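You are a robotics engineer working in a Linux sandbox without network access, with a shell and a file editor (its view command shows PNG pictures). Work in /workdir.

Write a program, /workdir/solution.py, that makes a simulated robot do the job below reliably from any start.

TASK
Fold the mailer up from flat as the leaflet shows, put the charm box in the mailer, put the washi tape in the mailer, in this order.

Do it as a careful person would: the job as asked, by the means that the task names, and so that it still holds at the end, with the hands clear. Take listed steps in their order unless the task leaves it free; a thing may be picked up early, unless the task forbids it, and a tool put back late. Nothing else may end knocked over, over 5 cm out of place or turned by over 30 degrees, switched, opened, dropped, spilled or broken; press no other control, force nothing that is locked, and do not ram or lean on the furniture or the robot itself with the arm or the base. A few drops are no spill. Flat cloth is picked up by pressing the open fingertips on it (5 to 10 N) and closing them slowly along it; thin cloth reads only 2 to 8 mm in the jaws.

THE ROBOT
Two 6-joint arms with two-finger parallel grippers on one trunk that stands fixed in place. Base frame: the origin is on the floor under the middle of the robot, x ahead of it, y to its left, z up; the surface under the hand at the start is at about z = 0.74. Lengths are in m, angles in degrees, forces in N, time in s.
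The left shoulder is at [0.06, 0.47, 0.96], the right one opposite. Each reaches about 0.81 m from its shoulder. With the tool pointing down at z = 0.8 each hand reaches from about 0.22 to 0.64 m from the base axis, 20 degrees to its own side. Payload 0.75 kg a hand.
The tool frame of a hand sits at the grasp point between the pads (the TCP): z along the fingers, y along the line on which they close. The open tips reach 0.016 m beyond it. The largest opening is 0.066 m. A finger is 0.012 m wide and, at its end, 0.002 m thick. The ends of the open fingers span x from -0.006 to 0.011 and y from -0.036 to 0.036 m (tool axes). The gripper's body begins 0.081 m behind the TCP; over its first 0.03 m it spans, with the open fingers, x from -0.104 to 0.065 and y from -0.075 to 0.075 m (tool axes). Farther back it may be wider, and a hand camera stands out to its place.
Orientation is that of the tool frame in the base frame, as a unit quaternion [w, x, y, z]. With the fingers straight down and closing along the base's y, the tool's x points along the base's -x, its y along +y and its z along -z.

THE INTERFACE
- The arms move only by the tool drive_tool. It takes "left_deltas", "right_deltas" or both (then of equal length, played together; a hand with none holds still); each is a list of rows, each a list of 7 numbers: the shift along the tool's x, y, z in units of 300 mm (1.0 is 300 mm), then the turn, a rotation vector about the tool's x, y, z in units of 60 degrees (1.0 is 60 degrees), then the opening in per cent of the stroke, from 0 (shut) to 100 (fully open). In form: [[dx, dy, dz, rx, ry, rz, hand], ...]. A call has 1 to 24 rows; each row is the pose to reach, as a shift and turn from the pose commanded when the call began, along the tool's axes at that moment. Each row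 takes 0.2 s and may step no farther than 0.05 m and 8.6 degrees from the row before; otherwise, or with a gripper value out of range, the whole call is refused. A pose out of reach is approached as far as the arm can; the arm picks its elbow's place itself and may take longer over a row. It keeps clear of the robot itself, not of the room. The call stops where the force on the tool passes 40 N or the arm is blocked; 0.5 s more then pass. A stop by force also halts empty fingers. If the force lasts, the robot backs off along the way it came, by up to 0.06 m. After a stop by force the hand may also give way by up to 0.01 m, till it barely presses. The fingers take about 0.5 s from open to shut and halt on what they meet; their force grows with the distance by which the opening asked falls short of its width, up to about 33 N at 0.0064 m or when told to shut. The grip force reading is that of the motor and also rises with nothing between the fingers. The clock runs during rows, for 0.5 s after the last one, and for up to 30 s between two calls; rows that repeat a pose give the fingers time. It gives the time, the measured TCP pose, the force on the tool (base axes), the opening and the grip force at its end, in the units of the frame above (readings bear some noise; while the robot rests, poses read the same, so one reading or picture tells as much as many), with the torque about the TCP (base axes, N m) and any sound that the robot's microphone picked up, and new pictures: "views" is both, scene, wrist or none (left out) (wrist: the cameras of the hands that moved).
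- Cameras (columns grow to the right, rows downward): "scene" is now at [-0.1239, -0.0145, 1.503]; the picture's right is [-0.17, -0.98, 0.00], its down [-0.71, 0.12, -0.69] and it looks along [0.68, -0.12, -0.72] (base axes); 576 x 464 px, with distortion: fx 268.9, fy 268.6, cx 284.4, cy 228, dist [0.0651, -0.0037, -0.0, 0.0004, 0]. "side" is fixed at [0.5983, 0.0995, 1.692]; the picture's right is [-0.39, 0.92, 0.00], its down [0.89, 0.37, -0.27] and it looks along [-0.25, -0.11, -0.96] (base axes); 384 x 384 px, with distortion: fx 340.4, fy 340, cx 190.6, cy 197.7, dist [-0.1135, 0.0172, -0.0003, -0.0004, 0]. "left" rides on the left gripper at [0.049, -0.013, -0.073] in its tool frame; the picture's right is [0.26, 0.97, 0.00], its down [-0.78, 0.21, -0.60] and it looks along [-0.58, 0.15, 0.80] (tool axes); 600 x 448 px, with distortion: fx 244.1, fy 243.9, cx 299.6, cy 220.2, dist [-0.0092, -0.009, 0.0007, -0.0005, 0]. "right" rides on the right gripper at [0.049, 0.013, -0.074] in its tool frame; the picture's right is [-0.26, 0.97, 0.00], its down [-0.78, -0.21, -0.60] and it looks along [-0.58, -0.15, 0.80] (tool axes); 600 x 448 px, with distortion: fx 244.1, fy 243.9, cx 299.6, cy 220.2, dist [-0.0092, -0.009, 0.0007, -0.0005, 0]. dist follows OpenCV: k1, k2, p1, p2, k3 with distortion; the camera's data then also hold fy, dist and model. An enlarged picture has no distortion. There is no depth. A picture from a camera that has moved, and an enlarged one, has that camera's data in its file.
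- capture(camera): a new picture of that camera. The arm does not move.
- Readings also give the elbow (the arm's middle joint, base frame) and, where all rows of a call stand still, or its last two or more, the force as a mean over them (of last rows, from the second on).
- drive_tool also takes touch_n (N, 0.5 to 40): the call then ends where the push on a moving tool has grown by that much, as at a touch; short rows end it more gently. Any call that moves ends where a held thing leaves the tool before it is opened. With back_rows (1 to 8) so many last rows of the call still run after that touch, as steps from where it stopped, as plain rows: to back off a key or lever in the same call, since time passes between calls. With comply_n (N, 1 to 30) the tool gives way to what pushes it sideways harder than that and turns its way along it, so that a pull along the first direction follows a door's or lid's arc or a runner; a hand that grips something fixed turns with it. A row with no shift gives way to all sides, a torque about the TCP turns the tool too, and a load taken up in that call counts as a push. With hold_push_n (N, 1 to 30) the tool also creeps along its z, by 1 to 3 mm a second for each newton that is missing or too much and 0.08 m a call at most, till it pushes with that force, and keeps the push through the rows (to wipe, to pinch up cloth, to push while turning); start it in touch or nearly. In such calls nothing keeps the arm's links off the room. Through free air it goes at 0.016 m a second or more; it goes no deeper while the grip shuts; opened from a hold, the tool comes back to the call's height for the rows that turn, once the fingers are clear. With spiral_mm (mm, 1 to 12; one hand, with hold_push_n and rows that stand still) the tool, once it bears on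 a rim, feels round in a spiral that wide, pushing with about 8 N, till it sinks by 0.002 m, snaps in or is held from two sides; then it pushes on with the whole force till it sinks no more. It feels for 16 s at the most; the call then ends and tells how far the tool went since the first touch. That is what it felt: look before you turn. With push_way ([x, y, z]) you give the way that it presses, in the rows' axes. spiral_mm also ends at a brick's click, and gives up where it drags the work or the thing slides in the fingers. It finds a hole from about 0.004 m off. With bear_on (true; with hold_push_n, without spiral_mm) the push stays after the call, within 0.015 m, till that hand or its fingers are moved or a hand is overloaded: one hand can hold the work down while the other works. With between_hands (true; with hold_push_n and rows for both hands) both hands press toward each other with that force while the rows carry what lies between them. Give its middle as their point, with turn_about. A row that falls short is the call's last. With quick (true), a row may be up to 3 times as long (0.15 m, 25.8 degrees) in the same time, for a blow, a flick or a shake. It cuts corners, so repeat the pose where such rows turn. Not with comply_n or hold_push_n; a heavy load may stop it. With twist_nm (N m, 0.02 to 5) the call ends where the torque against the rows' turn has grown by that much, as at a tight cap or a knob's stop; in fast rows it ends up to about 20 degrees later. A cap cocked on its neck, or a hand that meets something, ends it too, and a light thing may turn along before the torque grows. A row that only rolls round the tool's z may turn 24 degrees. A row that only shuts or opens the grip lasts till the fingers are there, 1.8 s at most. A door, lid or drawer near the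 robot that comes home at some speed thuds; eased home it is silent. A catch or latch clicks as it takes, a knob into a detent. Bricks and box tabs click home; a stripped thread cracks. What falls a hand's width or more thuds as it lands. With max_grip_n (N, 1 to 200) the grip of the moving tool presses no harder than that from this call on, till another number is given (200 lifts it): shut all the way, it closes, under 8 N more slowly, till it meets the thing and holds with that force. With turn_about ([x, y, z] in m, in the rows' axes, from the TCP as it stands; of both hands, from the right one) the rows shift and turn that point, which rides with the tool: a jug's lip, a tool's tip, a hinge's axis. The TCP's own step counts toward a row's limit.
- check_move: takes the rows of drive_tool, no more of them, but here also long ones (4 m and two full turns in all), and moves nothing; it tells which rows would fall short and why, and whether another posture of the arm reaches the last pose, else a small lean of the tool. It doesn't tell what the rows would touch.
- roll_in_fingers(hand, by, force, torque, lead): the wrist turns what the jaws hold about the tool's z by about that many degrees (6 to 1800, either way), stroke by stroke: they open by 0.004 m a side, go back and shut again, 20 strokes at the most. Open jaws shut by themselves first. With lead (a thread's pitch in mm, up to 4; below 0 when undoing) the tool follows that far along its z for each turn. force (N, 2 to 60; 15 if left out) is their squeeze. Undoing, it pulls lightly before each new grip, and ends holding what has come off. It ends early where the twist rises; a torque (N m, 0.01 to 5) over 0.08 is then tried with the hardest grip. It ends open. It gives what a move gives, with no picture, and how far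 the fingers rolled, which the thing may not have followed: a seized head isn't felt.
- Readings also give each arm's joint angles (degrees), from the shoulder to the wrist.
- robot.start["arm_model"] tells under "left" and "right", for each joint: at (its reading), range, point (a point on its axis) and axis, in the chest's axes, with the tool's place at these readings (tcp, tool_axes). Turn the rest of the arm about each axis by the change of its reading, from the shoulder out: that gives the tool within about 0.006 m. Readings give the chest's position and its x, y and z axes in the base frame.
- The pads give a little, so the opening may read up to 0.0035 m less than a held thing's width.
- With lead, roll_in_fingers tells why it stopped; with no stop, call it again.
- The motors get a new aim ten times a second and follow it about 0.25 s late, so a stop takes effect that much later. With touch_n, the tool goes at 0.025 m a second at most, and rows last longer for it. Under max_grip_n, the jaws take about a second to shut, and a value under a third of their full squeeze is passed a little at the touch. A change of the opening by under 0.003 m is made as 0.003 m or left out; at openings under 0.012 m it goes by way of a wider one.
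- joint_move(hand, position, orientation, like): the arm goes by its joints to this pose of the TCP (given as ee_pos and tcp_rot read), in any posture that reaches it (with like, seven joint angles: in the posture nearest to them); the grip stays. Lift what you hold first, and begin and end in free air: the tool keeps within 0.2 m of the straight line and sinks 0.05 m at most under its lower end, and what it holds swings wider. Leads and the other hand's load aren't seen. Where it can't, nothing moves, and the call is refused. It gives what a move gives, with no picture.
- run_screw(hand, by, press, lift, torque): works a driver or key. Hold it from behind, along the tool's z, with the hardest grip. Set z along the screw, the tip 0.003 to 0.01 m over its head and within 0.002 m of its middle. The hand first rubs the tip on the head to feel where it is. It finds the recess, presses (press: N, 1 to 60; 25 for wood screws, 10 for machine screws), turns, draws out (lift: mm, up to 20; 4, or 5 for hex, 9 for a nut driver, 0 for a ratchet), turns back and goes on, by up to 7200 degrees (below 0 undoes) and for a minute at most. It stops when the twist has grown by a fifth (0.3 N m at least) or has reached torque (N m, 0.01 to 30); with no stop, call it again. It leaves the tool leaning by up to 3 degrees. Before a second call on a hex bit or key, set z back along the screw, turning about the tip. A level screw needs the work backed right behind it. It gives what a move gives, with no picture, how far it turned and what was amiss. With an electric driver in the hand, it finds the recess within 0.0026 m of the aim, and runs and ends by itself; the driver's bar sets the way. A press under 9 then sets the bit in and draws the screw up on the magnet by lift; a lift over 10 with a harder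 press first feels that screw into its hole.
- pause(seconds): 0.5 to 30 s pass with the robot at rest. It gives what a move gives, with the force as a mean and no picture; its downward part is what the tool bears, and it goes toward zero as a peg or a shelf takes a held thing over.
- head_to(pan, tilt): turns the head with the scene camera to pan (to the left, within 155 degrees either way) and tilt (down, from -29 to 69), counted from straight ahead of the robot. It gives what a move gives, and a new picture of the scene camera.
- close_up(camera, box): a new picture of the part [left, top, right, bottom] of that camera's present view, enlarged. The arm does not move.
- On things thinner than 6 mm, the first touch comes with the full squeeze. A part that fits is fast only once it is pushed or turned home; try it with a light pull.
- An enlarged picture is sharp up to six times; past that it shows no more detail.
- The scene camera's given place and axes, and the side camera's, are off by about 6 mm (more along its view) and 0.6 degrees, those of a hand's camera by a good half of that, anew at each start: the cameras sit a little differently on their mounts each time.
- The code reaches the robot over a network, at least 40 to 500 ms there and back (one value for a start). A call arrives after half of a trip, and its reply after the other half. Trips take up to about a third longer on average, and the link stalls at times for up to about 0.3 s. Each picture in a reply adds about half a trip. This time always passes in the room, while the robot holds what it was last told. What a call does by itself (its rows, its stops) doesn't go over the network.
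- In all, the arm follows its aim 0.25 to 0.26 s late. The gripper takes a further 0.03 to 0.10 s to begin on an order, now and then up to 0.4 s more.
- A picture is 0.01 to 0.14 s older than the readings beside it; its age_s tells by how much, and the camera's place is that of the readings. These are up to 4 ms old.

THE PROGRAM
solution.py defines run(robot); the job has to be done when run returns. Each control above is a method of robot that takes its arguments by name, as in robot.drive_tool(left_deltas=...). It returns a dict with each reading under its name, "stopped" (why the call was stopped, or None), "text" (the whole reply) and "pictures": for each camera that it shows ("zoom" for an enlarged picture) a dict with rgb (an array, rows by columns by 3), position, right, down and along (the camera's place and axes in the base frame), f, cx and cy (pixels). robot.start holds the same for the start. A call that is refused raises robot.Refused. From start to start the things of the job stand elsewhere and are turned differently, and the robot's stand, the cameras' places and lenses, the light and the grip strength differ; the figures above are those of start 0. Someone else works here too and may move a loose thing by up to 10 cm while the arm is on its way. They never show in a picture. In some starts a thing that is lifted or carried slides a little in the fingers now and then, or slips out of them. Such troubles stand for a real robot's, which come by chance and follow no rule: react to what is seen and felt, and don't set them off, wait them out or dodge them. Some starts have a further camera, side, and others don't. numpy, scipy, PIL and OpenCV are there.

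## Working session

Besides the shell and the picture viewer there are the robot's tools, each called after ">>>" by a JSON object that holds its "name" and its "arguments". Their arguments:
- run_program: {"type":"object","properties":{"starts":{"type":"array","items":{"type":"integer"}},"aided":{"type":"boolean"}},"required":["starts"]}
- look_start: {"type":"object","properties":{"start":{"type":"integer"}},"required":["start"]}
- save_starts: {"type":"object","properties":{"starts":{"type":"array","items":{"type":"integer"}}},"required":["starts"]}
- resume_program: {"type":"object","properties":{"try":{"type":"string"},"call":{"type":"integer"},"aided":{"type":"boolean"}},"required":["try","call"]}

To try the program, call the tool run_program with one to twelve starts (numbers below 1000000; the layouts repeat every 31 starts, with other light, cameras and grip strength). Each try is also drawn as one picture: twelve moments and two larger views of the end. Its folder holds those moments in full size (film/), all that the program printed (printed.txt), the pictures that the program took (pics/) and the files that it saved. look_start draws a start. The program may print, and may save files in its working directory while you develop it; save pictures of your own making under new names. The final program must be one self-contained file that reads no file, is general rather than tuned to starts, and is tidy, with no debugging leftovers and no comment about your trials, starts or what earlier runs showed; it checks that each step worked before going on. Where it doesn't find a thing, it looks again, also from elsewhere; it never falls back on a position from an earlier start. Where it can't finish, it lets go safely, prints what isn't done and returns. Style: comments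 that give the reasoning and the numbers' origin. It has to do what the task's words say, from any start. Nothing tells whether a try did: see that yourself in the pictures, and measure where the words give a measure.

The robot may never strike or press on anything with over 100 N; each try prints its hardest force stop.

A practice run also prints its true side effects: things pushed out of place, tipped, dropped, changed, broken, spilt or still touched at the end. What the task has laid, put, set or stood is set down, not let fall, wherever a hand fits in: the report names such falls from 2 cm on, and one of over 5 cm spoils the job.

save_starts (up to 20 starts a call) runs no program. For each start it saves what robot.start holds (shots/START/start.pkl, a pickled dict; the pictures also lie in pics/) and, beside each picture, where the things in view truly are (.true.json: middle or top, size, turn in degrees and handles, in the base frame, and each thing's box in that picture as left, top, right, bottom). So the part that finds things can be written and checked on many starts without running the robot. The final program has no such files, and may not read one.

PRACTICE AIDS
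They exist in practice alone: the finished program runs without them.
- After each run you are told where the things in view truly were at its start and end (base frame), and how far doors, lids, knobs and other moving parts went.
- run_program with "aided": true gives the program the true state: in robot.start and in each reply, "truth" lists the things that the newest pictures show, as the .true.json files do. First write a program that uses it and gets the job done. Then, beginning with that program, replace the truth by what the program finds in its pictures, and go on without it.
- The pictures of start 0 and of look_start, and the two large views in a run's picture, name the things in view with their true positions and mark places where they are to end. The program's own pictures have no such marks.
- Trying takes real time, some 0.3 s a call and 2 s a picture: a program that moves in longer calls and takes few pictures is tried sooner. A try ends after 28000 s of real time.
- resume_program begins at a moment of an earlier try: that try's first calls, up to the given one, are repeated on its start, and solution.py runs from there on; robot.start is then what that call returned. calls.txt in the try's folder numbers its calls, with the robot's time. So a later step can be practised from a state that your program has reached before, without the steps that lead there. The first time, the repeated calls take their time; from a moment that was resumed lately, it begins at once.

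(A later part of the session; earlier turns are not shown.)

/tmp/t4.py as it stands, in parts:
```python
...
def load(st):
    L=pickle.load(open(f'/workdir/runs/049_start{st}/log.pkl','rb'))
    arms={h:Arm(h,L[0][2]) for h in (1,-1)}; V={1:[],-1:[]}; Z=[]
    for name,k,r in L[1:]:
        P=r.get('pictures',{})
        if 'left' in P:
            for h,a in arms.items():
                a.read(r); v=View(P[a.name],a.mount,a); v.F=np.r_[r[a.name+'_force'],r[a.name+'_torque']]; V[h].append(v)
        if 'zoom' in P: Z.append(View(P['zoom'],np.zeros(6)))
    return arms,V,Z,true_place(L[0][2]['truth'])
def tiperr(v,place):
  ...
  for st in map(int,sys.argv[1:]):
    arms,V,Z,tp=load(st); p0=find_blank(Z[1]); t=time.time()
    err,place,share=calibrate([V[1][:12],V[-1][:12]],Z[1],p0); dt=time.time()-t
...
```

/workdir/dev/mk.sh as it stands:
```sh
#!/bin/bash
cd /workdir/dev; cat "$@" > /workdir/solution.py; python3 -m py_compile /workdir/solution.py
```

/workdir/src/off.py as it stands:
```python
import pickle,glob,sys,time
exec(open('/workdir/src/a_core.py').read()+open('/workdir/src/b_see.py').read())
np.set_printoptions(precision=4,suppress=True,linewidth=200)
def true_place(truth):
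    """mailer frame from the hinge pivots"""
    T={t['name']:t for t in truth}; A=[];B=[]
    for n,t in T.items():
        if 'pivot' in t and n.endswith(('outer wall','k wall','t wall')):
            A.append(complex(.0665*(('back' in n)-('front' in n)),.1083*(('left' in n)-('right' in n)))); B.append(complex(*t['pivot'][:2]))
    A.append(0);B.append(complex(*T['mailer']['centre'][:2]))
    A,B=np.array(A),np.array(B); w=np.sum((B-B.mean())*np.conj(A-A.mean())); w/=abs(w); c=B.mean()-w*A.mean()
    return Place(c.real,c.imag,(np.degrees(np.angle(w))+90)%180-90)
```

```bash
cd /workdir/src; sed -i 's/Z=\[\]/ZZ=[]/; s/Z\.append/ZZ.append/; s/return arms,V,Z,/return arms,V,ZZ,/; s/arms,V,Z,tp/arms,V,ZZ,tp/; s/\bZ\[/ZZ[/g' /tmp/t4.py; export OMP_NUM_THREADS=1; (python3 /tmp/t4.py 0 1 2 3 4 5 > /tmp/o1 2>&1 &  python3 /tmp/t4.py 6 7 8 9 14 18 > /tmp/o2 2>&1; wait); cat /tmp/o1 /tmp/o2 | sed 's/  */ /g' | tail -40
```

```text
0 5s place err [ 0.5 -3.6 -0.4] again [-0.1 0. 0. ] share [0.53 0.75]
 1 [ 0. 0.6 -0.9 1.2 -0.6 2. ] [-7.9 -2.3 -4.1] fit sd [1.3 1.3 0.8] val mean [ 0.1 0.2 -0.3] sd [1. 0.9 0.7] tips [-0.5 5.6 -2.9 1.5]
 -1 [ 1. 0.7 -0.6 -3.3 0.5 0.7] [ 0.7 1.1 -1.6] fit sd [1.1 1.3 0.6] val mean [-0.4 -0.6 0.8] sd [0.7 0.7 0.7] tips [ 1.5 1.7 -1.5 3.8]
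1 5s place err [-6.3 -2.7 -0.8] again [-0. -0. 0.1] share [0.47 0.77]
 1 [ 0.7 0.4 -0.3 -0.2 0.7 2. ] [-3.2 -1.3 0.9] fit sd [0.9 1. 1. ] val mean [-0.3 0.8 0.3] sd [0.5 0.7 0.5] tips [ 2.4 3.4 -0.5 1. ]
 -1 [-0.6 0.5 -0.2 0.8 3. -4.9] [-4.5 1.6 1.4] fit sd [0.8 1. 0.9] val mean [-0.6 -0.3 0. ] sd [0.9 1. 1.2] tips [ 1.9 0.7 -0.9 3.4]
2 14s place err [-33.7 -32.1 -5.2] again [-37.4 16. 2.2] share [0.07 0.38]
 1 [ 6.3 1.2 -1.6 -3.7 -1.5 0.7] [-4. -1.1 1.2] fit sd [0.9 1.3 0.7] val mean [-0.1 1. 0. ] sd [0.6 1.1 0.7] tips [ 1.3 3.5 -1.3 2.2]
 -1 [-1.5 0.3 4.3 2.8 3.7 1. ] [-1.9 -1.2 -7.9] fit sd [19.8 6.7 10.2] val mean [-8. -9.7 15.2] sd [9.9 5. 3.4] tips [ 30. 73. 58.7 101.8]
3 13s place err [11.3 2.9 0.3] again [-0. 0. 0.] share [0.57 0.73]
 1 [-0.1 0.6 -0.6 -1.2 -1.6 -0.8] [-3.6 0.9 -2.5] fit sd [0.9 1.1 0.6] val mean [ 0.1 -0. 0.5] sd [0.6 1.1 0.6] tips [2.5 4.4 1.4 1.4]
 -1 [-0.5 0.4 -0.7 3.3 -3.8 1.8] [ 1.9 -0.6 -3.2] fit sd [0.9 1.1 0.7] val mean [-0.1 -0.4 -0.1] sd [0.5 1. 0.6] tips [ 1.9 -0.2 -1.1 3.7]
4 4s place err [ 0.5 -5.5 -0.4] again [ 0. -0. 0.] share [0.59 0.74]
 1 [ 0.1 0.3 -0.5 1.8 -1.4 0.2] [ 0.3 -1.4 -6.4] fit sd [0.9 1.1 0.5] val mean [-0.2 0.2 -0.2] sd [0.9 0.8 0.8] tips [1.1 4.7 0. 3.7]
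 -1 [ 0.6 0.7 -0.5 -2.6 0.8 -1.9] [-0.3 3.2 1.7] fit sd [1.1 1.1 0.6] val mean [-0.3 -0.1 0.5] sd [0.9 0.8 0.6] tips [ 1.7 1.1 -0.2 2.9]
5 12s place err [-36.7 -29.9 -5.4] again [0.2 0. 0.5] share [0.06 0.71]
 1 [ 4.7 0.2 -0.1 1.8 -2.1 6.4] [-2.2 1.8 -0.9] fit sd [0.8 0.9 0.9] val mean [-0.2 0.6 -0.8] sd [0.9 0.6 0.7] tips [ 0.5 2.9 -4.3 1.3]
 -1 [ 6.1 2. 5. -2.3 2. -4.5] [-5. 3. -0.5] fit sd [21.2 20.8 27.5] val mean [27.6 -2. 14.8] sd [19.9 20.5 23.3] tips [ 2.1 -0.6 43.5 14.3]
6 4s place err [-1.8 3.3 0.2] again [-0.1 0. 0. ] share [0.54 0.74]
 1 [ 0.4 0.4 -0.5 -1.2 2. 0.8] [ 1.7 -0.2 0.1] fit sd [0.8 0.8 0.9] val mean [-0.4 0.3 -0. ] sd [0.9 0.9 0.7] tips [-0.5 0.8 -0.3 -0.7]
 -1 [ 0. 0.5 -0.8 1.6 0.4 -1.7] [2. 3.3 0.2] fit sd [0.7 0.7 0.8] val mean [ 0.1 -0.5 -0.6] sd [0.6 0.8 0.6] tips [0.3 1. 0.1 2.7]
7 3s place err [-6.1 -1.4 -0. ] again [ 0. -0.1 0. ] share [0.57 0.75]
 1 [-0.2 0.4 -0.8 2.3 2.5 -4.5] [ 0.2 -3.4 -1.4] fit sd [0.7 0.9 1. ] val mean [ 0.1 0.1 -0.2] sd [0.7 0.8 0.5] tips [-1.8 2.3 -3.4 -0.4]
 -1 [-0.1 0.7 -0.5 0.1 2.5 -1.4] [-1.2 -1.2 4.8] fit sd [1. 1.2 0.5] val mean [-0.6 0. 0.8] sd [0.7 0.9 0.3] tips [ 0.5 0.4 -1.4 2.3]
8 14s place err [-97.1 -60.2 -11. ] again [-22.6 4.7 11. ] share [0.07 0.29]
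 1 [10. 0.3 -0.4 2.6 2. 2. ] [ 1.7 0.8 -3. ] fit sd [1. 1.1 0.8] val mean [-0.3 0.4 -1. ] sd [1.2 0.7 0.5] tips [ 1.1 5.1 -1.7 0.5]
 -1 [13.8 -3. 10.1 -4.7 1.8 3.9] [-5.7 1.1 -2.3] fit sd [21.1 28.3 26.7] val mean [10.1 -5.2 -2.2] sd [19.4 14. 21.4] tips [-207.7 285.7 -285.5 359.3]
9 15s place err [-27.1 12.3 2.7] again [ 0. 0.1 -0.2] share [0.05 0.58]
 1 [ 2.7 -0.2 2.6 -2.1 0.9 0.1] [-0.9 4.8 -4.1] fit sd [31. 24.8 29.4] val mean [-4.6 7.5 7.8] sd [ 4.9 11.4 3.6] tips [ -35.2 414.5 -141.6 256.4]
 -1 [ 2.8 0.5 -0.4 -0.9 1.1 -0.9] [-0.4 2.7 4.8] fit sd [0.7 0.9 0.5] val mean [ 0.1 -0.4 0.2] sd [0.4 0.7 0.6] tips [ 1.6 -0.5 0.9 0.9]
14 3s place err [ 1.4 -3. -0.5] again [-0. 0. 0.] share [0.78 0.91]
 1 [-0.8 -0.1 -0.1 3.5 -1.6 -0.4] [ 2.8 0.6 -0.2] fit sd [0.8 1.2 0.7] val mean [-0.5 0.3 -0.5] sd [0.7 1.2 0.7] tips [ 2.8 5.3 -0.5 3.8]
 -1 [-1.9 0.2 -0.5 4. 1.4 -0.4] [-0.9 -2. 2. ] fit sd [0.8 0.8 0.5] val mean [-0.3 -0.3 -0.6] sd [0.5 0.3 0.5] tips [ 2.1 1. -0.1 3.4]
Traceback (most recent call last):
 File "/tmp/t4.py", line 26, in <module>
 print(st,f'{dt:.0f}s place err',np.round([(place.x-tp.x)*1e3,(place.y-tp.y)*1e3,place.yaw-tp.yaw],1),'again',np.round([(p2.x-place.x)*1e3,(p2.y-place.y)*1e3,p2.yaw-place.yaw],1),'share',np.round(np.percentile(share,[0,50]),2))
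 ^^^^
AttributeError: 'NoneType' object has no attribute 'x'
```

```bash
cd /workdir; ls; ls src dev; cat src/mk.sh; wc -l src/*; cat src/a_core.py
```

```text
__pycache__
dev
pics
runs
shots
show.py
solution.py
src
start0
dev:
cal1.pkl
cal1.py
cal2.py
cal3.py
cal4.py
d1.py
dims.py
dry.py
e1.py
e10.py
e11.py
e12.py
e13.py
e14.py
e15.py
e16.py
e17.py
e18.py
e19.py
e2.py
e20.py
e21.py
e22.py
e23.py
e24.py
e25.py
e26.py
e27.py
e28.py
e29.py
e3.py
e30.py
e31.py
e32.py
e33.py
e34.py
e4.py
e5.py
e6.py
e7.py
e8.py
e9.py
kin.py
kj.py
kj2.py
last.sh
lay.py
lib0.py
mk.sh
mont.py
pnp.py
reach.py
rect.py
res.sh
rig0.py
rig1.py
rig2.py
s1.py
s2.py
s3.py
s4.py
s5.py
s6.py

src:
a_core.py
b_see.py
c_job0.py
mk.sh
off.py
z_cal.py
#!/bin/bash
cd /workdir/src; cat "$@" > /workdir/solution.py; python3 -m py_compile /workdir/solution.py
  320 src/a_core.py
  173 src/b_see.py
   52 src/c_job0.py
    2 src/mk.sh
   12 src/off.py
   17 src/z_cal.py
  576 total
"""Fold a roll-end mailer up from its flat blank, then put the charm box and the washi tape in it.

The arms are soft and their joint readings are degrees off, so the program first calibrates
arms and cameras on the flat blank. It then follows the leaflet: long walls up, ears in, side
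walls up and rolled over the ears till their tabs click into the floor. One hand holds the
floor down while the other folds. Before and after every fold a model of the mailer is fitted
to a picture; a fold that has not taken is made again.

Lengths are in m, forces in N. Joint angles are in radians, all other angles in degrees.
"""
import re
from dataclasses import dataclass, replace

import cv2
import numpy as np
from scipy.optimize import least_squares
from scipy.spatial import cKDTree

X, Y, Z = np.eye(3)
DEG = np.pi / 180
TABLE = 0.74            # height of the table top
TIP = 0.016             # the fingertips lie this far beyond the TCP
STROKE = 0.066          # widest opening
LEFT, RIGHT = 1, -1     # hands and ends of the mailer, by the sign of their y
BACK, FRONT = 1, -1     # long walls, by the sign of their x
HAND_NAME = {LEFT: "left", RIGHT: "right"}
WALL_NAME = {BACK: "back", FRONT: "front"}


class Blocked(Exception):
    """A move was stopped or fell short."""


class GiveUp(Exception):
    """The job cannot be finished."""


# ---------------------------------------------------------------- geometry

def turn(vector):
    """Rotation matrix of a rotation vector (radians)."""
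    return cv2.Rodrigues(np.asarray(vector, float))[0]


def turn_of(matrix):
    """Rotation vector of a rotation matrix."""
    return cv2.Rodrigues(np.ascontiguousarray(matrix))[0].ravel()


def from_quaternion(quaternion):
    w, v = quaternion[0], np.array(quaternion[1:], float)
    return turn(v * 2 * np.arctan2(np.linalg.norm(v), w) / max(np.linalg.norm(v), 1e-12))


def polar(angle):
    return np.array([np.cos(angle * DEG), np.sin(angle * DEG)])


def length(vector):
    return float(np.linalg.norm(vector))


@dataclass
class Place:
    """A frame on the table top: z counts from the table, yaw from the base's x."""
    x: float = 0.0
    y: float = 0.0
    yaw: float = 0.0

    @property
    def axes(self):
        return turn(self.yaw * DEG * Z)

    def to_base(self, points):
        return np.asarray(points, float) @ self.axes.T + [self.x, self.y, TABLE]

    def from_base(self, points):
        return (np.asarray(points, float) - [self.x, self.y, TABLE]) @ self.axes

    def distance(self, other, radius=0.12):
        """How far a point at that radius can lie apart in the two frames."""
        return length([self.x - other.x, self.y - other.y]) + radius * abs(self.yaw - other.yaw) * DEG


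DOWN = np.diag([-1.0, 1.0, -1.0])       # fingers straight down, closing along y


def jaws_along(hand, lean, pitch=0.0):
    """Tool axes with the jaws along y. The tips lean towards the middle and pitch towards +x."""
    return turn(-hand * lean * DEG * X) @ turn(-pitch * DEG * Y) @ DOWN


def jaws_across(hand, lean, pitch=0.0):
    """As jaws_along, but the jaws close along x, and the camera is on the outer side."""
    return turn(-pitch * DEG * Y) @ turn(-hand * lean * DEG * X) @ turn(-hand * 90 * DEG * Z) @ DOWN


# ---------------------------------------------------------------- arms

# Links and joint ranges as robot.start["arm_model"] gives them; its third joint is fixed.
UPPER_ARM, FOREARM, WRIST_TO_TCP = np.array([0.06, 0.0, 0.3]), 0.3, 0.1997
JOINT_LOW = DEG * np.array([-175, -104, 13, -175, -105, -175])
JOINT_HIGH = DEG * np.array([175, 70, 178, 175, 126, 175])
# How the joints follow their aim, fitted to commanded and measured poses: the sag per N m of
# the arm's weight, the lag from friction, and the stiffness (N m per radian) against a push.
SAG = DEG * np.array([0, 0.14, 0.16, 0.6, 0.5, 0])
FRICTION = DEG * np.array([0.22, 0.75, 0.52, 0.25, 0.2, 0.35])
STIFFNESS = np.array([100, 220, 200, 15, 35, 12.0])


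@dataclass
class Aim:
    """A waypoint for one hand, in the frame of the move."""
    tip: tuple                  # where the working fingertip is to be
    axes: np.ndarray            # tool axes
    gap: float = 0.0            # opening
    finger: int = 0             # the working finger, by the sign of its tool y; 0: between the tips
    push: tuple = (0, 0, 0)     # force that the fingertip is to exert there
    squeeze: bool = False       # shut the jaws on something as thick as gap
    swing: bool = False         # go by the joints, which keeps big turns clear of the wrist's limits


def lever(finger, gap):
    """The working fingertip in tool axes."""
    return np.array([0, finger * gap / 2, TIP])


class Arm:
    """Kinematics of one arm, and the difference between what is asked, read and true."""

    def __init__(self, hand, reply):
        self.hand, self.name = hand, HAND_NAME[hand]
        self.shoulder = np.array([0.06, 0.47 * hand, 0.96])
        self.offset = np.zeros(6)       # true joint angles less their readings
        self.mount = np.zeros(6)        # true place of the hand's camera less the given one
        self.read(reply)
        self.settle()
        self.command = self.forward(self.reading)
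        self.gap = self.asked_gap = min(self.opening, STROKE)

    def chain(self, q):
        """TCP, tool axes, and a point on and the direction of each joint's axis."""
        up = -self.hand * Z
        a = turn(q[0] * up)
        b = a @ turn(q[1] * Y)
        c = b @ turn(q[2] * Y)
        d = c @ turn(q[3] * up)
        e = d @ turn(q[4] * Y)
        tool = e @ turn(q[5] * up)
        elbow = self.shoulder + b @ UPPER_ARM
        wrist = elbow + c[:, 2] * FOREARM
        points = np.array([self.shoulder, self.shoulder, elbow, wrist, wrist, wrist])
        axes = np.array([up, b @ Y, c @ Y, d @ up, e @ Y, tool @ up])
        return wrist + tool[:, 2] * WRIST_TO_TCP, tool, points, axes

    def forward(self, q):
        return self.chain(q)[:2]

    def inverse(self, tcp, tool, near=None):
        """Joint angles with the elbow up, and the wrist bent forwards or else as in near."""
        reach = tcp - WRIST_TO_TCP * tool[:, 2] - self.shoulder
        upper, kink = length(UPPER_ARM), np.arctan2(UPPER_ARM[0], UPPER_ARM[2])
        bend = np.arccos(np.clip((reach @ reach - upper ** 2 - FOREARM ** 2) / (2 * upper * FOREARM), -1, 1))
        tilt = np.arctan2(length(reach[:2]), reach[2]) - np.arctan2(
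            FOREARM * np.sin(bend), upper + FOREARM * np.cos(bend))
        heading = np.arctan2(reach[1], reach[0])
        w = (turn(heading * Z) @ turn((tilt + bend) * Y)).T @ tool
        q = np.array([-self.hand * heading, tilt - kink, bend + kink,
                      -self.hand * np.arctan2(w[1, 2], w[0, 2]), np.arccos(np.clip(w[2, 2], -1, 1)),
                      -self.hand * np.arctan2(w[2, 1], -w[2, 0])])
        if near is None:
            return q
        flipped = q * [1, 1, 1, 1, -1, 1] + [0, 0, 0, np.pi, 0, np.pi]
        changes = [(option - near + np.pi) % (2 * np.pi) - np.pi for option in (q, flipped)]
        return near + min(changes, key=lambda change: np.abs(change).sum())

    def sag(self, q):
        """How far the arm's own weight (three point masses, kg) bends each joint."""
        _, tool, points, axes = self.chain(q)
        shoulder, elbow, wrist = points[1:4]
        torque = np.zeros(6)
        for mass, centre, n in ((0.8, (shoulder + elbow) / 2, 2), (0.9, (elbow + wrist) / 2, 3),
                                (0.9, wrist + 0.07 * tool[:, 2], 6)):
            torque[:n] += (np.cross(centre - points[:n], -9.81 * mass * Z) * axes[:n]).sum(1)
        return SAG * torque

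    def read(self, reply):
        coarse = DEG * np.delete(reply[self.name + "_joint angles"], 2)
        # The pose is given with more digits than the joint angles.
        self.reading = self.inverse(np.array(reply[self.name + "_ee_pos"], float),
                                    from_quaternion(reply[self.name + "_tcp_rot"]), coarse)
        self.opening = reply[self.name + "_finger_gap"]
        self.grip_force = reply[self.name + "_gripper_force"]

    def settle(self):
        """Take the arm's present posture for its aim, as the robot does after a stop."""
        self.q = self.reading + self.offset
        self.command = self.forward(self.reading - self.sag(self.q))
        self.lag = np.zeros(6)
        self.push = np.zeros(3)

    def fingertip(self, finger=0):
        """Where the fingertip truly is."""
        tcp, tool = self.forward(self.reading + self.offset)
        return tcp + tool @ lever(finger, self.opening)

    def command_for(self, q, push, tip):
        """The pose to ask for so that the joints truly come to q while the tip pushes."""
        self.lag = np.clip(self.lag + (q - self.q) / (0.15 * DEG), -1, 1)
        self.q = q
        tcp, tool, points, axes = self.chain(q)
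        torque = np.cross(axes, tcp + tool @ tip - points) @ push
        asked = q - self.offset - self.sag(q) + FRICTION * self.lag + torque / STIFFNESS
        return self.forward(np.clip(asked, JOINT_LOW + 0.002, JOINT_HIGH - 0.002))

    def leg(self, aim, place, step):
        """The way to an aim: the number of rows it needs, and a function that makes a row."""
        q0, push0, gap0 = self.q, self.push, self.gap
        tcp0, tool0 = self.forward(q0)
        tip0, tip1 = tcp0 + tool0 @ lever(aim.finger, gap0), place.to_base(aim.tip)
        tool1, push1 = place.axes @ aim.axes, place.axes @ np.array(aim.push, float)
        q1 = self.inverse(tip1 - tool1 @ lever(aim.finger, aim.gap), tool1)
        twist = turn_of(tool0.T @ tool1)
        # A row makes at most 6 degrees, 4 N or 12 mm of opening, so that the arm keeps up.
        rows = max(length(tip1 - tip0) / step, length(twist) / (6 * DEG), length(push1 - push0) / 4,
                   abs(aim.gap - gap0) / 0.012, np.abs(q1 - q0).max() / (7 * DEG) * aim.swing)

        def row(part):
            self.gap = gap0 + (aim.gap - gap0) * part
            self.push = push0 + (push1 - push0) * part
            tip = lever(aim.finger, self.gap)
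            if aim.swing:
                tcp, tool = self.forward(q0 + (q1 - q0) * part)
                tcp = tcp + Z * max(0, min(tip0[2], tip1[2]) - (tcp + tool @ tip)[2])   # no dip on the way
            else:
                tool = tool0 @ turn(twist * part)
                tcp = tip0 + (tip1 - tip0) * part - tool @ tip
            # Openings under 12 mm go by way of wider ones, so none is asked for on the way.
            self.asked_gap = 0.0 if aim.squeeze else max(self.gap, min(aim.gap, 0.012)) * (aim.gap > 0)
            return (*self.command_for(self.inverse(tcp, tool, self.q), self.push, tip), self.asked_gap)

        return rows, row


class Rig:
    """Both arms: turns lists of waypoints into drive_tool calls."""

    def __init__(self, robot):
        self.robot = robot
        self.arms = {hand: Arm(hand, robot.start) for hand in (LEFT, RIGHT)}
        self.heard = ""

    def note(self, reply):
        for arm in self.arms.values():
            if arm.name + "_ee_pos" in reply:
                arm.read(reply)
        self.heard += str(reply.get("heard", ""))
        return reply

    def move(self, place, paths, step=0.025, wait=0, carrying=False, **options):
        """Take each hand through its waypoints, in step with the other; wait adds rows at rest."""
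        rows = {hand: [] for hand in paths}
        for i in range(max(map(len, paths.values()))):
            legs = {hand: self.arms[hand].leg(path[min(i, len(path) - 1)], place, step)
                    for hand, path in paths.items()}
            count = max(1, int(np.ceil(max(need for need, _ in legs.values()) - 1e-6)))
            for hand, (_, row) in legs.items():
                rows[hand] += [row(k / count) for k in range(1, count + 1)]
        return self.play({hand: part + part[-1:] * wait for hand, part in rows.items()}, carrying, options)

    def within_limits(self, rows):
        """Add rows where a step would pass the interface's 0.05 m or 8.6 degrees."""
        last = {hand: self.arms[hand].command for hand in rows}
        result = {hand: [] for hand in rows}
        for row in zip(*rows.values()):
            steps = {hand: (tcp - last[hand][0], turn_of(last[hand][1].T @ tool), gap)
                     for hand, (tcp, tool, gap) in zip(rows, row)}
            count = int(np.ceil(max(max(length(shift) / 0.048, length(twist) / (8.3 * DEG), 1)
                                    for shift, twist, _ in steps.values())))
            for hand, (shift, twist, gap) in steps.items():
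                tcp, tool = last[hand]
                result[hand] += [(tcp + shift * k / count, tool @ turn(twist * k / count), gap)
                                 for k in range(1, count + 1)]
                last[hand] = result[hand][-1][:2]
        return result

    def play(self, rows, carrying, options):
        """Send the rows, 24 to a call. Pictures, if asked for, come with the last call."""
        views = options.pop("views", "none")
        resumed = 0
        while True:
            rows = self.within_limits(rows)
            count = len(next(iter(rows.values())))
            deltas = {}
            for hand, part in rows.items():
                arm = self.arms[hand]
                tcp0, tool0 = arm.command
                deltas[arm.name + "_deltas"] = [
                    np.r_[tool0.T @ (tcp - tcp0) / 0.3, turn_of(tool0.T @ tool) / (60 * DEG),
                          np.clip(100 * gap / STROKE, 0, 100)].tolist() for tcp, tool, gap in part[:24]]
                arm.command = part[:24][-1][:2]
            reply = self.note(self.robot.drive_tool(**deltas, **options, views=views if count <= 24 else "none"))
            stop = reply["stopped"] or ""
            if "held thing" in stop and not carrying and resumed < 6:
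                # Card that swings out from between the fingers counts as a lost load: go on from there.
                resumed += 1
                done = int(re.search(r"row (\d+)", stop).group(1)) - 1
                rows = {hand: rows[hand][done:] if hand in rows else [(*arm.command, arm.asked_gap)] * (count - done)
                        for hand, arm in self.arms.items()}
                for arm in self.arms.values():
                    arm.command = arm.forward(arm.reading - arm.sag(arm.q))
            elif stop or "out of reach" in reply["text"]:
                for hand in self.arms if stop else rows:
                    self.arms[hand].settle()
                raise Blocked(stop or "a pose was out of reach")
            elif count > 24:
                rows = {hand: part[24:] for hand, part in rows.items()}
            else:
                return reply
```

```bash
cd /workdir; cat src/b_see.py; cat src/c_job0.py; cat src/z_cal.py; cat src/off.py; cat /tmp/t4.py
```

```text
# ---------------------------------------------------------------- pictures

class View:
    """A picture without distortion, and where its camera truly was."""

    def __init__(self, picture, error, arm=None):
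        self.lens = np.array([[picture["f"], 0, picture["cx"]],
                              [0, picture.get("fy", picture["f"]), picture["cy"]], [0, 0, 1.0]])
        rgb = np.ascontiguousarray(picture["rgb"], np.uint8)
        if picture.get("dist") is not None:
            rgb = cv2.undistort(rgb, self.lens, np.array(picture["dist"], float))
        self.rgb = cv2.GaussianBlur(rgb.astype(np.float32), (0, 0), 0.7)
        self.size = np.array(rgb.shape[1::-1])
        red, green, blue = self.rgb.transpose(2, 0, 1)
        self.brightness = (red + green + blue) / 3
        # In any light this is about 0.4 on the card, 0 on the robot and -0.15 on the table.
        self.teal = (green + blue - 2 * red) / (3 * self.brightness + 20)
        self.arm, self.reading = arm, arm and arm.reading
        tcp, tool = arm.forward(arm.reading) if arm else (np.zeros(3), np.eye(3))
        self.given_origin = tool.T @ (np.array(picture["position"], float) - tcp)
        self.given_axes = tool.T @ np.column_stack([picture["right"], picture["down"], picture["along"]])
        self.locate(error)

    def locate(self, error):
        """Place the camera, given the shift and turn by which it sits off on its mount."""
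        self.tcp, self.tool = self.arm.forward(self.reading + self.arm.offset) if self.arm else (0, np.eye(3))
        self.origin = self.tcp + self.tool @ (self.given_origin + error[:3])
        self.axes = self.tool @ turn(error[3:]) @ self.given_axes

    def project(self, points):
        seen = (np.asarray(points) - self.origin) @ self.axes @ self.lens.T
        return seen[..., :2] / np.maximum(seen[..., 2:], 1e-3)

    def on_level(self, pixels, height):
        """The points that these pixels show at that height over the table, and their depths."""
        rays = np.c_[pixels, np.ones(len(pixels))] @ np.linalg.inv(self.lens).T @ self.axes.T
        depth = (TABLE + height - self.origin[2]) / np.minimum(rays[:, 2], -0.02)
        return self.origin + rays * depth[:, None], depth

    def robot_mask(self):
        """The robot: a fifth as bright as the table, colourless, and broader than a card's edge."""
        dark = (self.brightness < 0.45 * np.percentile(self.brightness, 85)) & (self.teal < 0.15)
        return cv2.morphologyEx(dark.astype(np.uint8), cv2.MORPH_OPEN, np.ones((5, 5))) > 0

    def card_border(self, count):
        """Points, finer than a pixel, where the card ends other than behind the robot."""
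        level = self.teal - 0.08        # a pixel that is half card and half table
        usable = grow(self.teal > 0.25, 3) & ~grow(self.robot_mask(), 4)
        points = []
        for dx, dy in ((1, 0), (0, 1)):
            here, there = level[:-1, :-1], level[dy:level.shape[0] - 1 + dy, dx:level.shape[1] - 1 + dx]
            row, column = np.nonzero((here * there < 0) & usable[:-1, :-1])
            part = here[row, column] / (here[row, column] - there[row, column])
            points.append(np.c_[column + dx * part, row + dy * part])
        points = np.vstack(points)
        return points[np.linspace(0, len(points) - 1, min(count, len(points))).astype(int)]


def grow(mask, pixels):
    return cv2.dilate(mask.astype(np.uint8), np.ones((2 * pixels + 1,) * 2)) > 0


# ---------------------------------------------------------------- the blank

# Measured in enlarged pictures. The mailer's frame sits in the middle of its floor, with x
# towards the back wall and y towards the left end.
CARD = 0.003            # thickness
WALL_CREASE = 0.0665    # x of the creases of the long walls
WALL_HEIGHT = 0.0615
EAR_CREASE = 0.1048     # y of the creases of the ears
EAR_LENGTH = 0.0602
SIDE_CREASE = 0.1083    # y of the creases of the side walls
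OUTER, RIM, INNER = 0.063, 0.0067, 0.058    # the three panels of a side wall, from the floor out
# A quarter of the flat blank's outline, and one of the floor's slots.
QUARTER = np.array([(0.128, 0), (0.128, 0.104), (0.1265, 0.105), (0.124, 0.1405), (0.111, 0.165), (0.072, 0.165),
                    (0.07, 0.163), (0.0695, 0.108), (0.067, 0.108), (0.067, 0.1697), (0.0635, 0.1697),
                    (0.061, 0.236), (0, 0.236)])
SLOT = np.array([(0.021, 0.0985), (0.021, 0.103), (0.049, 0.103), (0.049, 0.0985), (0.021, 0.0985)])
OUTLINE = cKDTree(np.vstack([np.linspace(a, b, 2 + int(length(b - a) / 0.0003))
                             for line in (QUARTER, SLOT) for a, b in zip(line, line[1:])]))
# The corner of an open finger that the hand's camera sees against the background (tool axes).
FINGER_CORNER = np.array([0.0055, 0.033, TIP])


def outline_misfit(view, border, place, scale=1.0):
    """How many pixels each border point lies off the outline of the flat blank."""
    points, depth = view.on_level(border, CARD)
    return OUTLINE.query(scale * np.abs(place.from_base(points)[:, :2]))[0] / depth * view.lens[0, 0]


def teal_patch(view):
    """Middle and turn of the biggest teal patch, taken to lie flat; None where there is none."""
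    count, labels, stats, _ = cv2.connectedComponentsWithStats((view.teal > 0.15).astype(np.uint8))
    if count < 2:
        return None
    rows, columns = np.nonzero(labels == 1 + np.argmax(stats[1:, cv2.CC_STAT_AREA]))
    points, depth = view.on_level(np.c_[columns, rows], CARD)
    area = depth ** 3       # of a pixel on the table, up to a factor
    spread = np.cov(points[:, :2].T, aweights=area)
    return Place(*np.average(points[:, :2], axis=0, weights=area),
                 np.arctan2(-2 * spread[0, 1], spread[1, 1] - spread[0, 0]) / 2 / DEG)


def find_blank(view):
    """Place of the flat blank, or None where the teal patch has not its outline."""
    guess = teal_patch(view)
    if guess is None:
        return None
    border = view.card_border(600)

    def misfit(x):      # the scale is free, as a camera not yet calibrated may be off along its view
        return outline_misfit(view, border, Place(*x[:3]), x[3])

    x = [guess.x, guess.y, guess.yaw, 1]
    for pixels in (6, 2):
        x = least_squares(misfit, x, loss="cauchy", f_scale=pixels, x_scale=[0.01, 0.01, 3, 0.02]).x
    return Place(*x[:3]) if np.mean(misfit(x) < 3) > 0.35 and abs(x[3] - 1) < 0.08 else None


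def finger_corners(views):
    """The pixels of the two finger corners: only the fingers are dark in every picture of a hand."""
    view = views[0]
    brightest = np.max([v.brightness for v in views], axis=0)
    rows, columns = np.nonzero(brightest < 0.5 * np.percentile(brightest, 75))
    dark = np.c_[columns, rows]
    corners = []
    for finger in (-1, 1):
        corner = FINGER_CORNER * [1, finger, 1]
        tip, root = view.project(view.tcp + np.array([corner, corner + [0, 0.017 * finger, -0.026]]) @ view.tool.T)
        near = dark[np.linalg.norm(dark - tip, axis=1) < 40]
        corners.append(near[np.argmax(near @ (tip - root))] if len(near) else tip)
    return np.array(corners, float)


def calibrate(hand_views, scene_view, place):
    """Fit joint offsets, camera mounts and the blank's place to pictures of the flat blank.

    Sets the arms' values. Returns the scene camera's error, the place, and for each picture
    the share of its border that lies on the outline.
    """
    arms = [views[0].arm for views in hand_views]
    corners = [finger_corners(views) for views in hand_views]
    every = [view for views in hand_views for view in views] + [scene_view]
    borders = [view.card_border(150 if view.arm else 600) for view in every]
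    # The spread of the errors as the robot's data give it: joints, hand camera, scene camera.
    spread = np.r_[np.tile(np.repeat([2.5 * DEG, 0.003, 0.35 * DEG], [6, 3, 3]), 2), np.repeat([0.006, 0.6 * DEG], 3),
                   0.05, 0.05, 10]

    def misfits(x):
        x = x * spread
        for arm, values in zip(arms, x[:24].reshape(2, 2, 6)):
            arm.offset, arm.mount = values
        for view in every:
            view.locate(view.arm.mount if view.arm else x[24:30])
        at = Place(place.x + x[30], place.y + x[31], place.yaw + x[32])
        return [outline_misfit(view, border, at) for view, border in zip(every, borders)], x[24:30], at

    def residuals(x, scale):
        # Points far off the outline (the leaflet's drawings) count little. A picture's points
        # share that posture's error of about 1.5 pixels, so together they count as a few.
        terms = [scale * np.sqrt(np.log1p((misfit / scale) ** 2)) * 0.2 for misfit in misfits(x)[0]]
        for (view, *_), seen in zip(hand_views, corners):
            due = view.project(view.tcp + FINGER_CORNER * [[1, -1, 1], [1, 1, 1]] @ view.tool.T)
            terms.append((due - seen).ravel() / 1.5)
        return np.concatenate(terms + [x])

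    x = np.zeros(len(spread))
    for scale in (30, 10, 3):
        x = least_squares(residuals, x, args=(scale,), diff_step=None, ftol=1e-4, max_nfev=25).x
    misfit, scene_error, place = misfits(x)
    return scene_error, place, [np.mean(m < 4) if len(m) else 0.0 for m in misfit]


# ---------------------------------------------------------------- the job

BASE = Place()
# Postures for the calibration pictures, spread like those of the folds: the fingertips' x and
# outward y from the blank's middle, their height, and the hand's turn. Inner and outer ones
# alternate, so that with the right hand one step ahead the two stay apart.
SURVEY = [(-0.05, 0.21, 0.16, jaws_along, 25, 0), (-0.06, 0.12, 0.10, jaws_along, 10, 10),
          (-0.07, 0.21, 0.10, jaws_along, 40, 5), (-0.02, 0.10, 0.09, jaws_along, 35, 5),
          (-0.07, 0.22, 0.09, jaws_along, 5, 0), (0.03, 0.14, 0.10, jaws_along, 45, -10),
          (0.04, 0.21, 0.09, jaws_across, 0, 10), (0.06, 0.13, 0.10, jaws_across, 25, -12),
          (0.00, 0.20, 0.18, jaws_across, 5, 0), (0.00, 0.10, 0.09, jaws_across, 15, 0),
          (-0.06, 0.20, 0.10, jaws_across, 25, 8), (-0.04, 0.13, 0.12, jaws_across, 10, -10)]


class Job:
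    def __init__(self, robot):
        self.robot = robot
        self.rig = Rig(robot)
        self.scene_error = np.zeros(6)
        # The head stays like this from here on, so that one correction serves all its pictures.
        self.scene = View(self.rig.note(robot.head_to(pan=0, tilt=55))["pictures"]["scene"], self.scene_error)

    def zoom(self, x_range, y_range, height=0.0):
        """An enlarged scene picture of that part of the table and of what stands on it."""
        corners = self.scene.project([(x, y, TABLE + z) for x in x_range for y in y_range for z in (0, height)])
        low, high = np.clip([corners.min(0), corners.max(0)], 0, self.scene.size - 1).astype(int)
        reply = self.rig.note(self.robot.close_up(camera="scene", box=np.r_[low, high].tolist()))
        return View(reply["pictures"]["zoom"], self.scene_error)

    def raise_hands(self):
        """Both hands so high that the scene camera sees the whole table under them."""
        self.rig.move(BASE, {hand: [Aim((0.4, 0.25 * hand, 0.25), jaws_along(hand, 10), STROKE, swing=True)]
                             for hand in (LEFT, RIGHT)}, step=0.04)

    def see_blank(self):
        place = teal_patch(self.zoom((0.15, 0.75), (-0.5, 0.5)))
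        view = self.zoom((place.x - 0.24, place.x + 0.24), (place.y - 0.3, place.y + 0.3))
        return view, find_blank(view)

    def survey(self, poses, place):
        middle = Place(np.clip(place.x, 0.42, 0.46), np.clip(place.y, -0.04, 0.04))
        views = {LEFT: [], RIGHT: []}
        for i in range(len(poses)):
            paths = {}
            for hand in views:
                x, y, z, jaws, lean, pitch = poses[(i + (hand == RIGHT)) % len(poses)]
                paths[hand] = [Aim((x, y * hand, z), jaws(hand, lean, pitch), STROKE, swing=True)]
            reply = self.rig.move(middle, paths, step=0.04, wait=1, views="wrist")
            for hand, arm in self.rig.arms.items():
                views[hand].append(View(reply["pictures"][arm.name], arm.mount, arm))
        return views
import pickle
class Tap:
    def __init__(s,robot): s.r=robot; s.start=robot.start; s.Refused=robot.Refused; s.log=[('start',{},robot.start)]
    def __getattr__(s,name):
        def f(**k):
            r=getattr(s.r,name)(**k); s.log.append((name,k,r)); return r
        return f
def run(robot):
    t=Tap(robot)
    try:
        j=Job(t); j.raise_hands(); view,place=j.see_blank(); print(place)
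        j.zoom((.2,.7),(.2,.55)); j.zoom((.2,.7),(-.55,-.2))
        j.survey(SURVEY,place)
        low=[(x+.02,y-.01,.05,jw,l*.8,p*.5) for x,y,z,jw,l,p in SURVEY[::-1]]
        j.survey(low[::1][1:9],place)
        j.raise_hands(); view,place=j.see_blank(); print(place)
    finally: pickle.dump(t.log,open('log.pkl','wb'))
import pickle,glob,sys,time
exec(open('/workdir/src/a_core.py').read()+open('/workdir/src/b_see.py').read())
np.set_printoptions(precision=4,suppress=True,linewidth=200)
def true_place(truth):
    """mailer frame from the hinge pivots"""
    T={t['name']:t for t in truth}; A=[];B=[]
    for n,t in T.items():
        if 'pivot' in t and n.endswith(('outer wall','k wall','t wall')):
            A.append(complex(.0665*(('back' in n)-('front' in n)),.1083*(('left' in n)-('right' in n)))); B.append(complex(*t['pivot'][:2]))
    A.append(0);B.append(complex(*T['mailer']['centre'][:2]))
    A,B=np.array(A),np.array(B); w=np.sum((B-B.mean())*np.conj(A-A.mean())); w/=abs(w); c=B.mean()-w*A.mean()
    return Place(c.real,c.imag,(np.degrees(np.angle(w))+90)%180-90)
exec(open('/workdir/src/off.py').read())
def load(st):
    L=pickle.load(open(f'/workdir/runs/049_start{st}/log.pkl','rb'))
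    arms={h:Arm(h,L[0][2]) for h in (1,-1)}; V={1:[],-1:[]}; ZZ=[]
    for name,k,r in L[1:]:
        P=r.get('pictures',{})
        if 'left' in P:
            for h,a in arms.items():
                a.read(r); v=View(P[a.name],a.mount,a); v.F=np.r_[r[a.name+'_force'],r[a.name+'_torque']]; V[h].append(v)
        if 'zoom' in P: ZZ.append(View(P['zoom'],np.zeros(6)))
    return arms,V,ZZ,true_place(L[0][2]['truth'])
def tiperr(v,place):
    b=v.card_border(300); v.locate(v.arm.mount); o,A=v.origin.copy(),v.axes.copy(); tip=v.tcp+v.tool[:,2]*TIP
    def f(x):
        R=turn(x[3:]); v.origin=tip+x[:3]+R@(o-tip); v.axes=R@A
        return np.r_[outline_misfit(v,b,place),x[:3]/.003,x[3:]/.01]
    x=np.zeros(6)
    for s in (4,1): x=least_squares(f,x,loss='cauchy',f_scale=s,x_scale=.003).x
    return x
if __name__=='__main__':
  out={}
  for st in map(int,sys.argv[1:]):
    arms,V,ZZ,tp=load(st); p0=find_blank(ZZ[1]); t=time.time()
    err,place,share=calibrate([V[1][:12],V[-1][:12]],ZZ[1],p0); dt=time.time()-t
    ZZ[-1].locate(err); p2=find_blank(ZZ[-1])
    print(st,f'{dt:.0f}s place err',np.round([(place.x-tp.x)*1e3,(place.y-tp.y)*1e3,place.yaw-tp.yaw],1),'again',np.round([(p2.x-place.x)*1e3,(p2.y-place.y)*1e3,p2.yaw-place.yaw],1),'share',np.round(np.percentile(share,[0,50]),2))
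    for h,a in arms.items():
        E=np.array([tiperr(v,place) for v in V[h]]); out[st,h]=(E,[v.reading for v in V[h]],[v.F for v in V[h]])
        c=finger_corners(V[h][:12]); v=V[h][0]; v.locate(a.mount); due=v.project(v.tcp+FINGER_CORNER*[[1,-1,1],[1,1,1]]@v.tool.T)
        print('   ',h,np.round(a.offset/DEG,1),np.round(a.mount[:3]*1e3,1),'fit sd',np.round(E[:12,:3].std(0)*1e3,1),'val mean',np.round(E[12:,:3].mean(0)*1e3,1),'sd',np.round(E[12:,:3].std(0)*1e3,1),'tips',np.round(due-c,1).ravel())
  pickle.dump(out,open(f'/tmp/cal{sys.argv[1]}.pkl','wb'))
```

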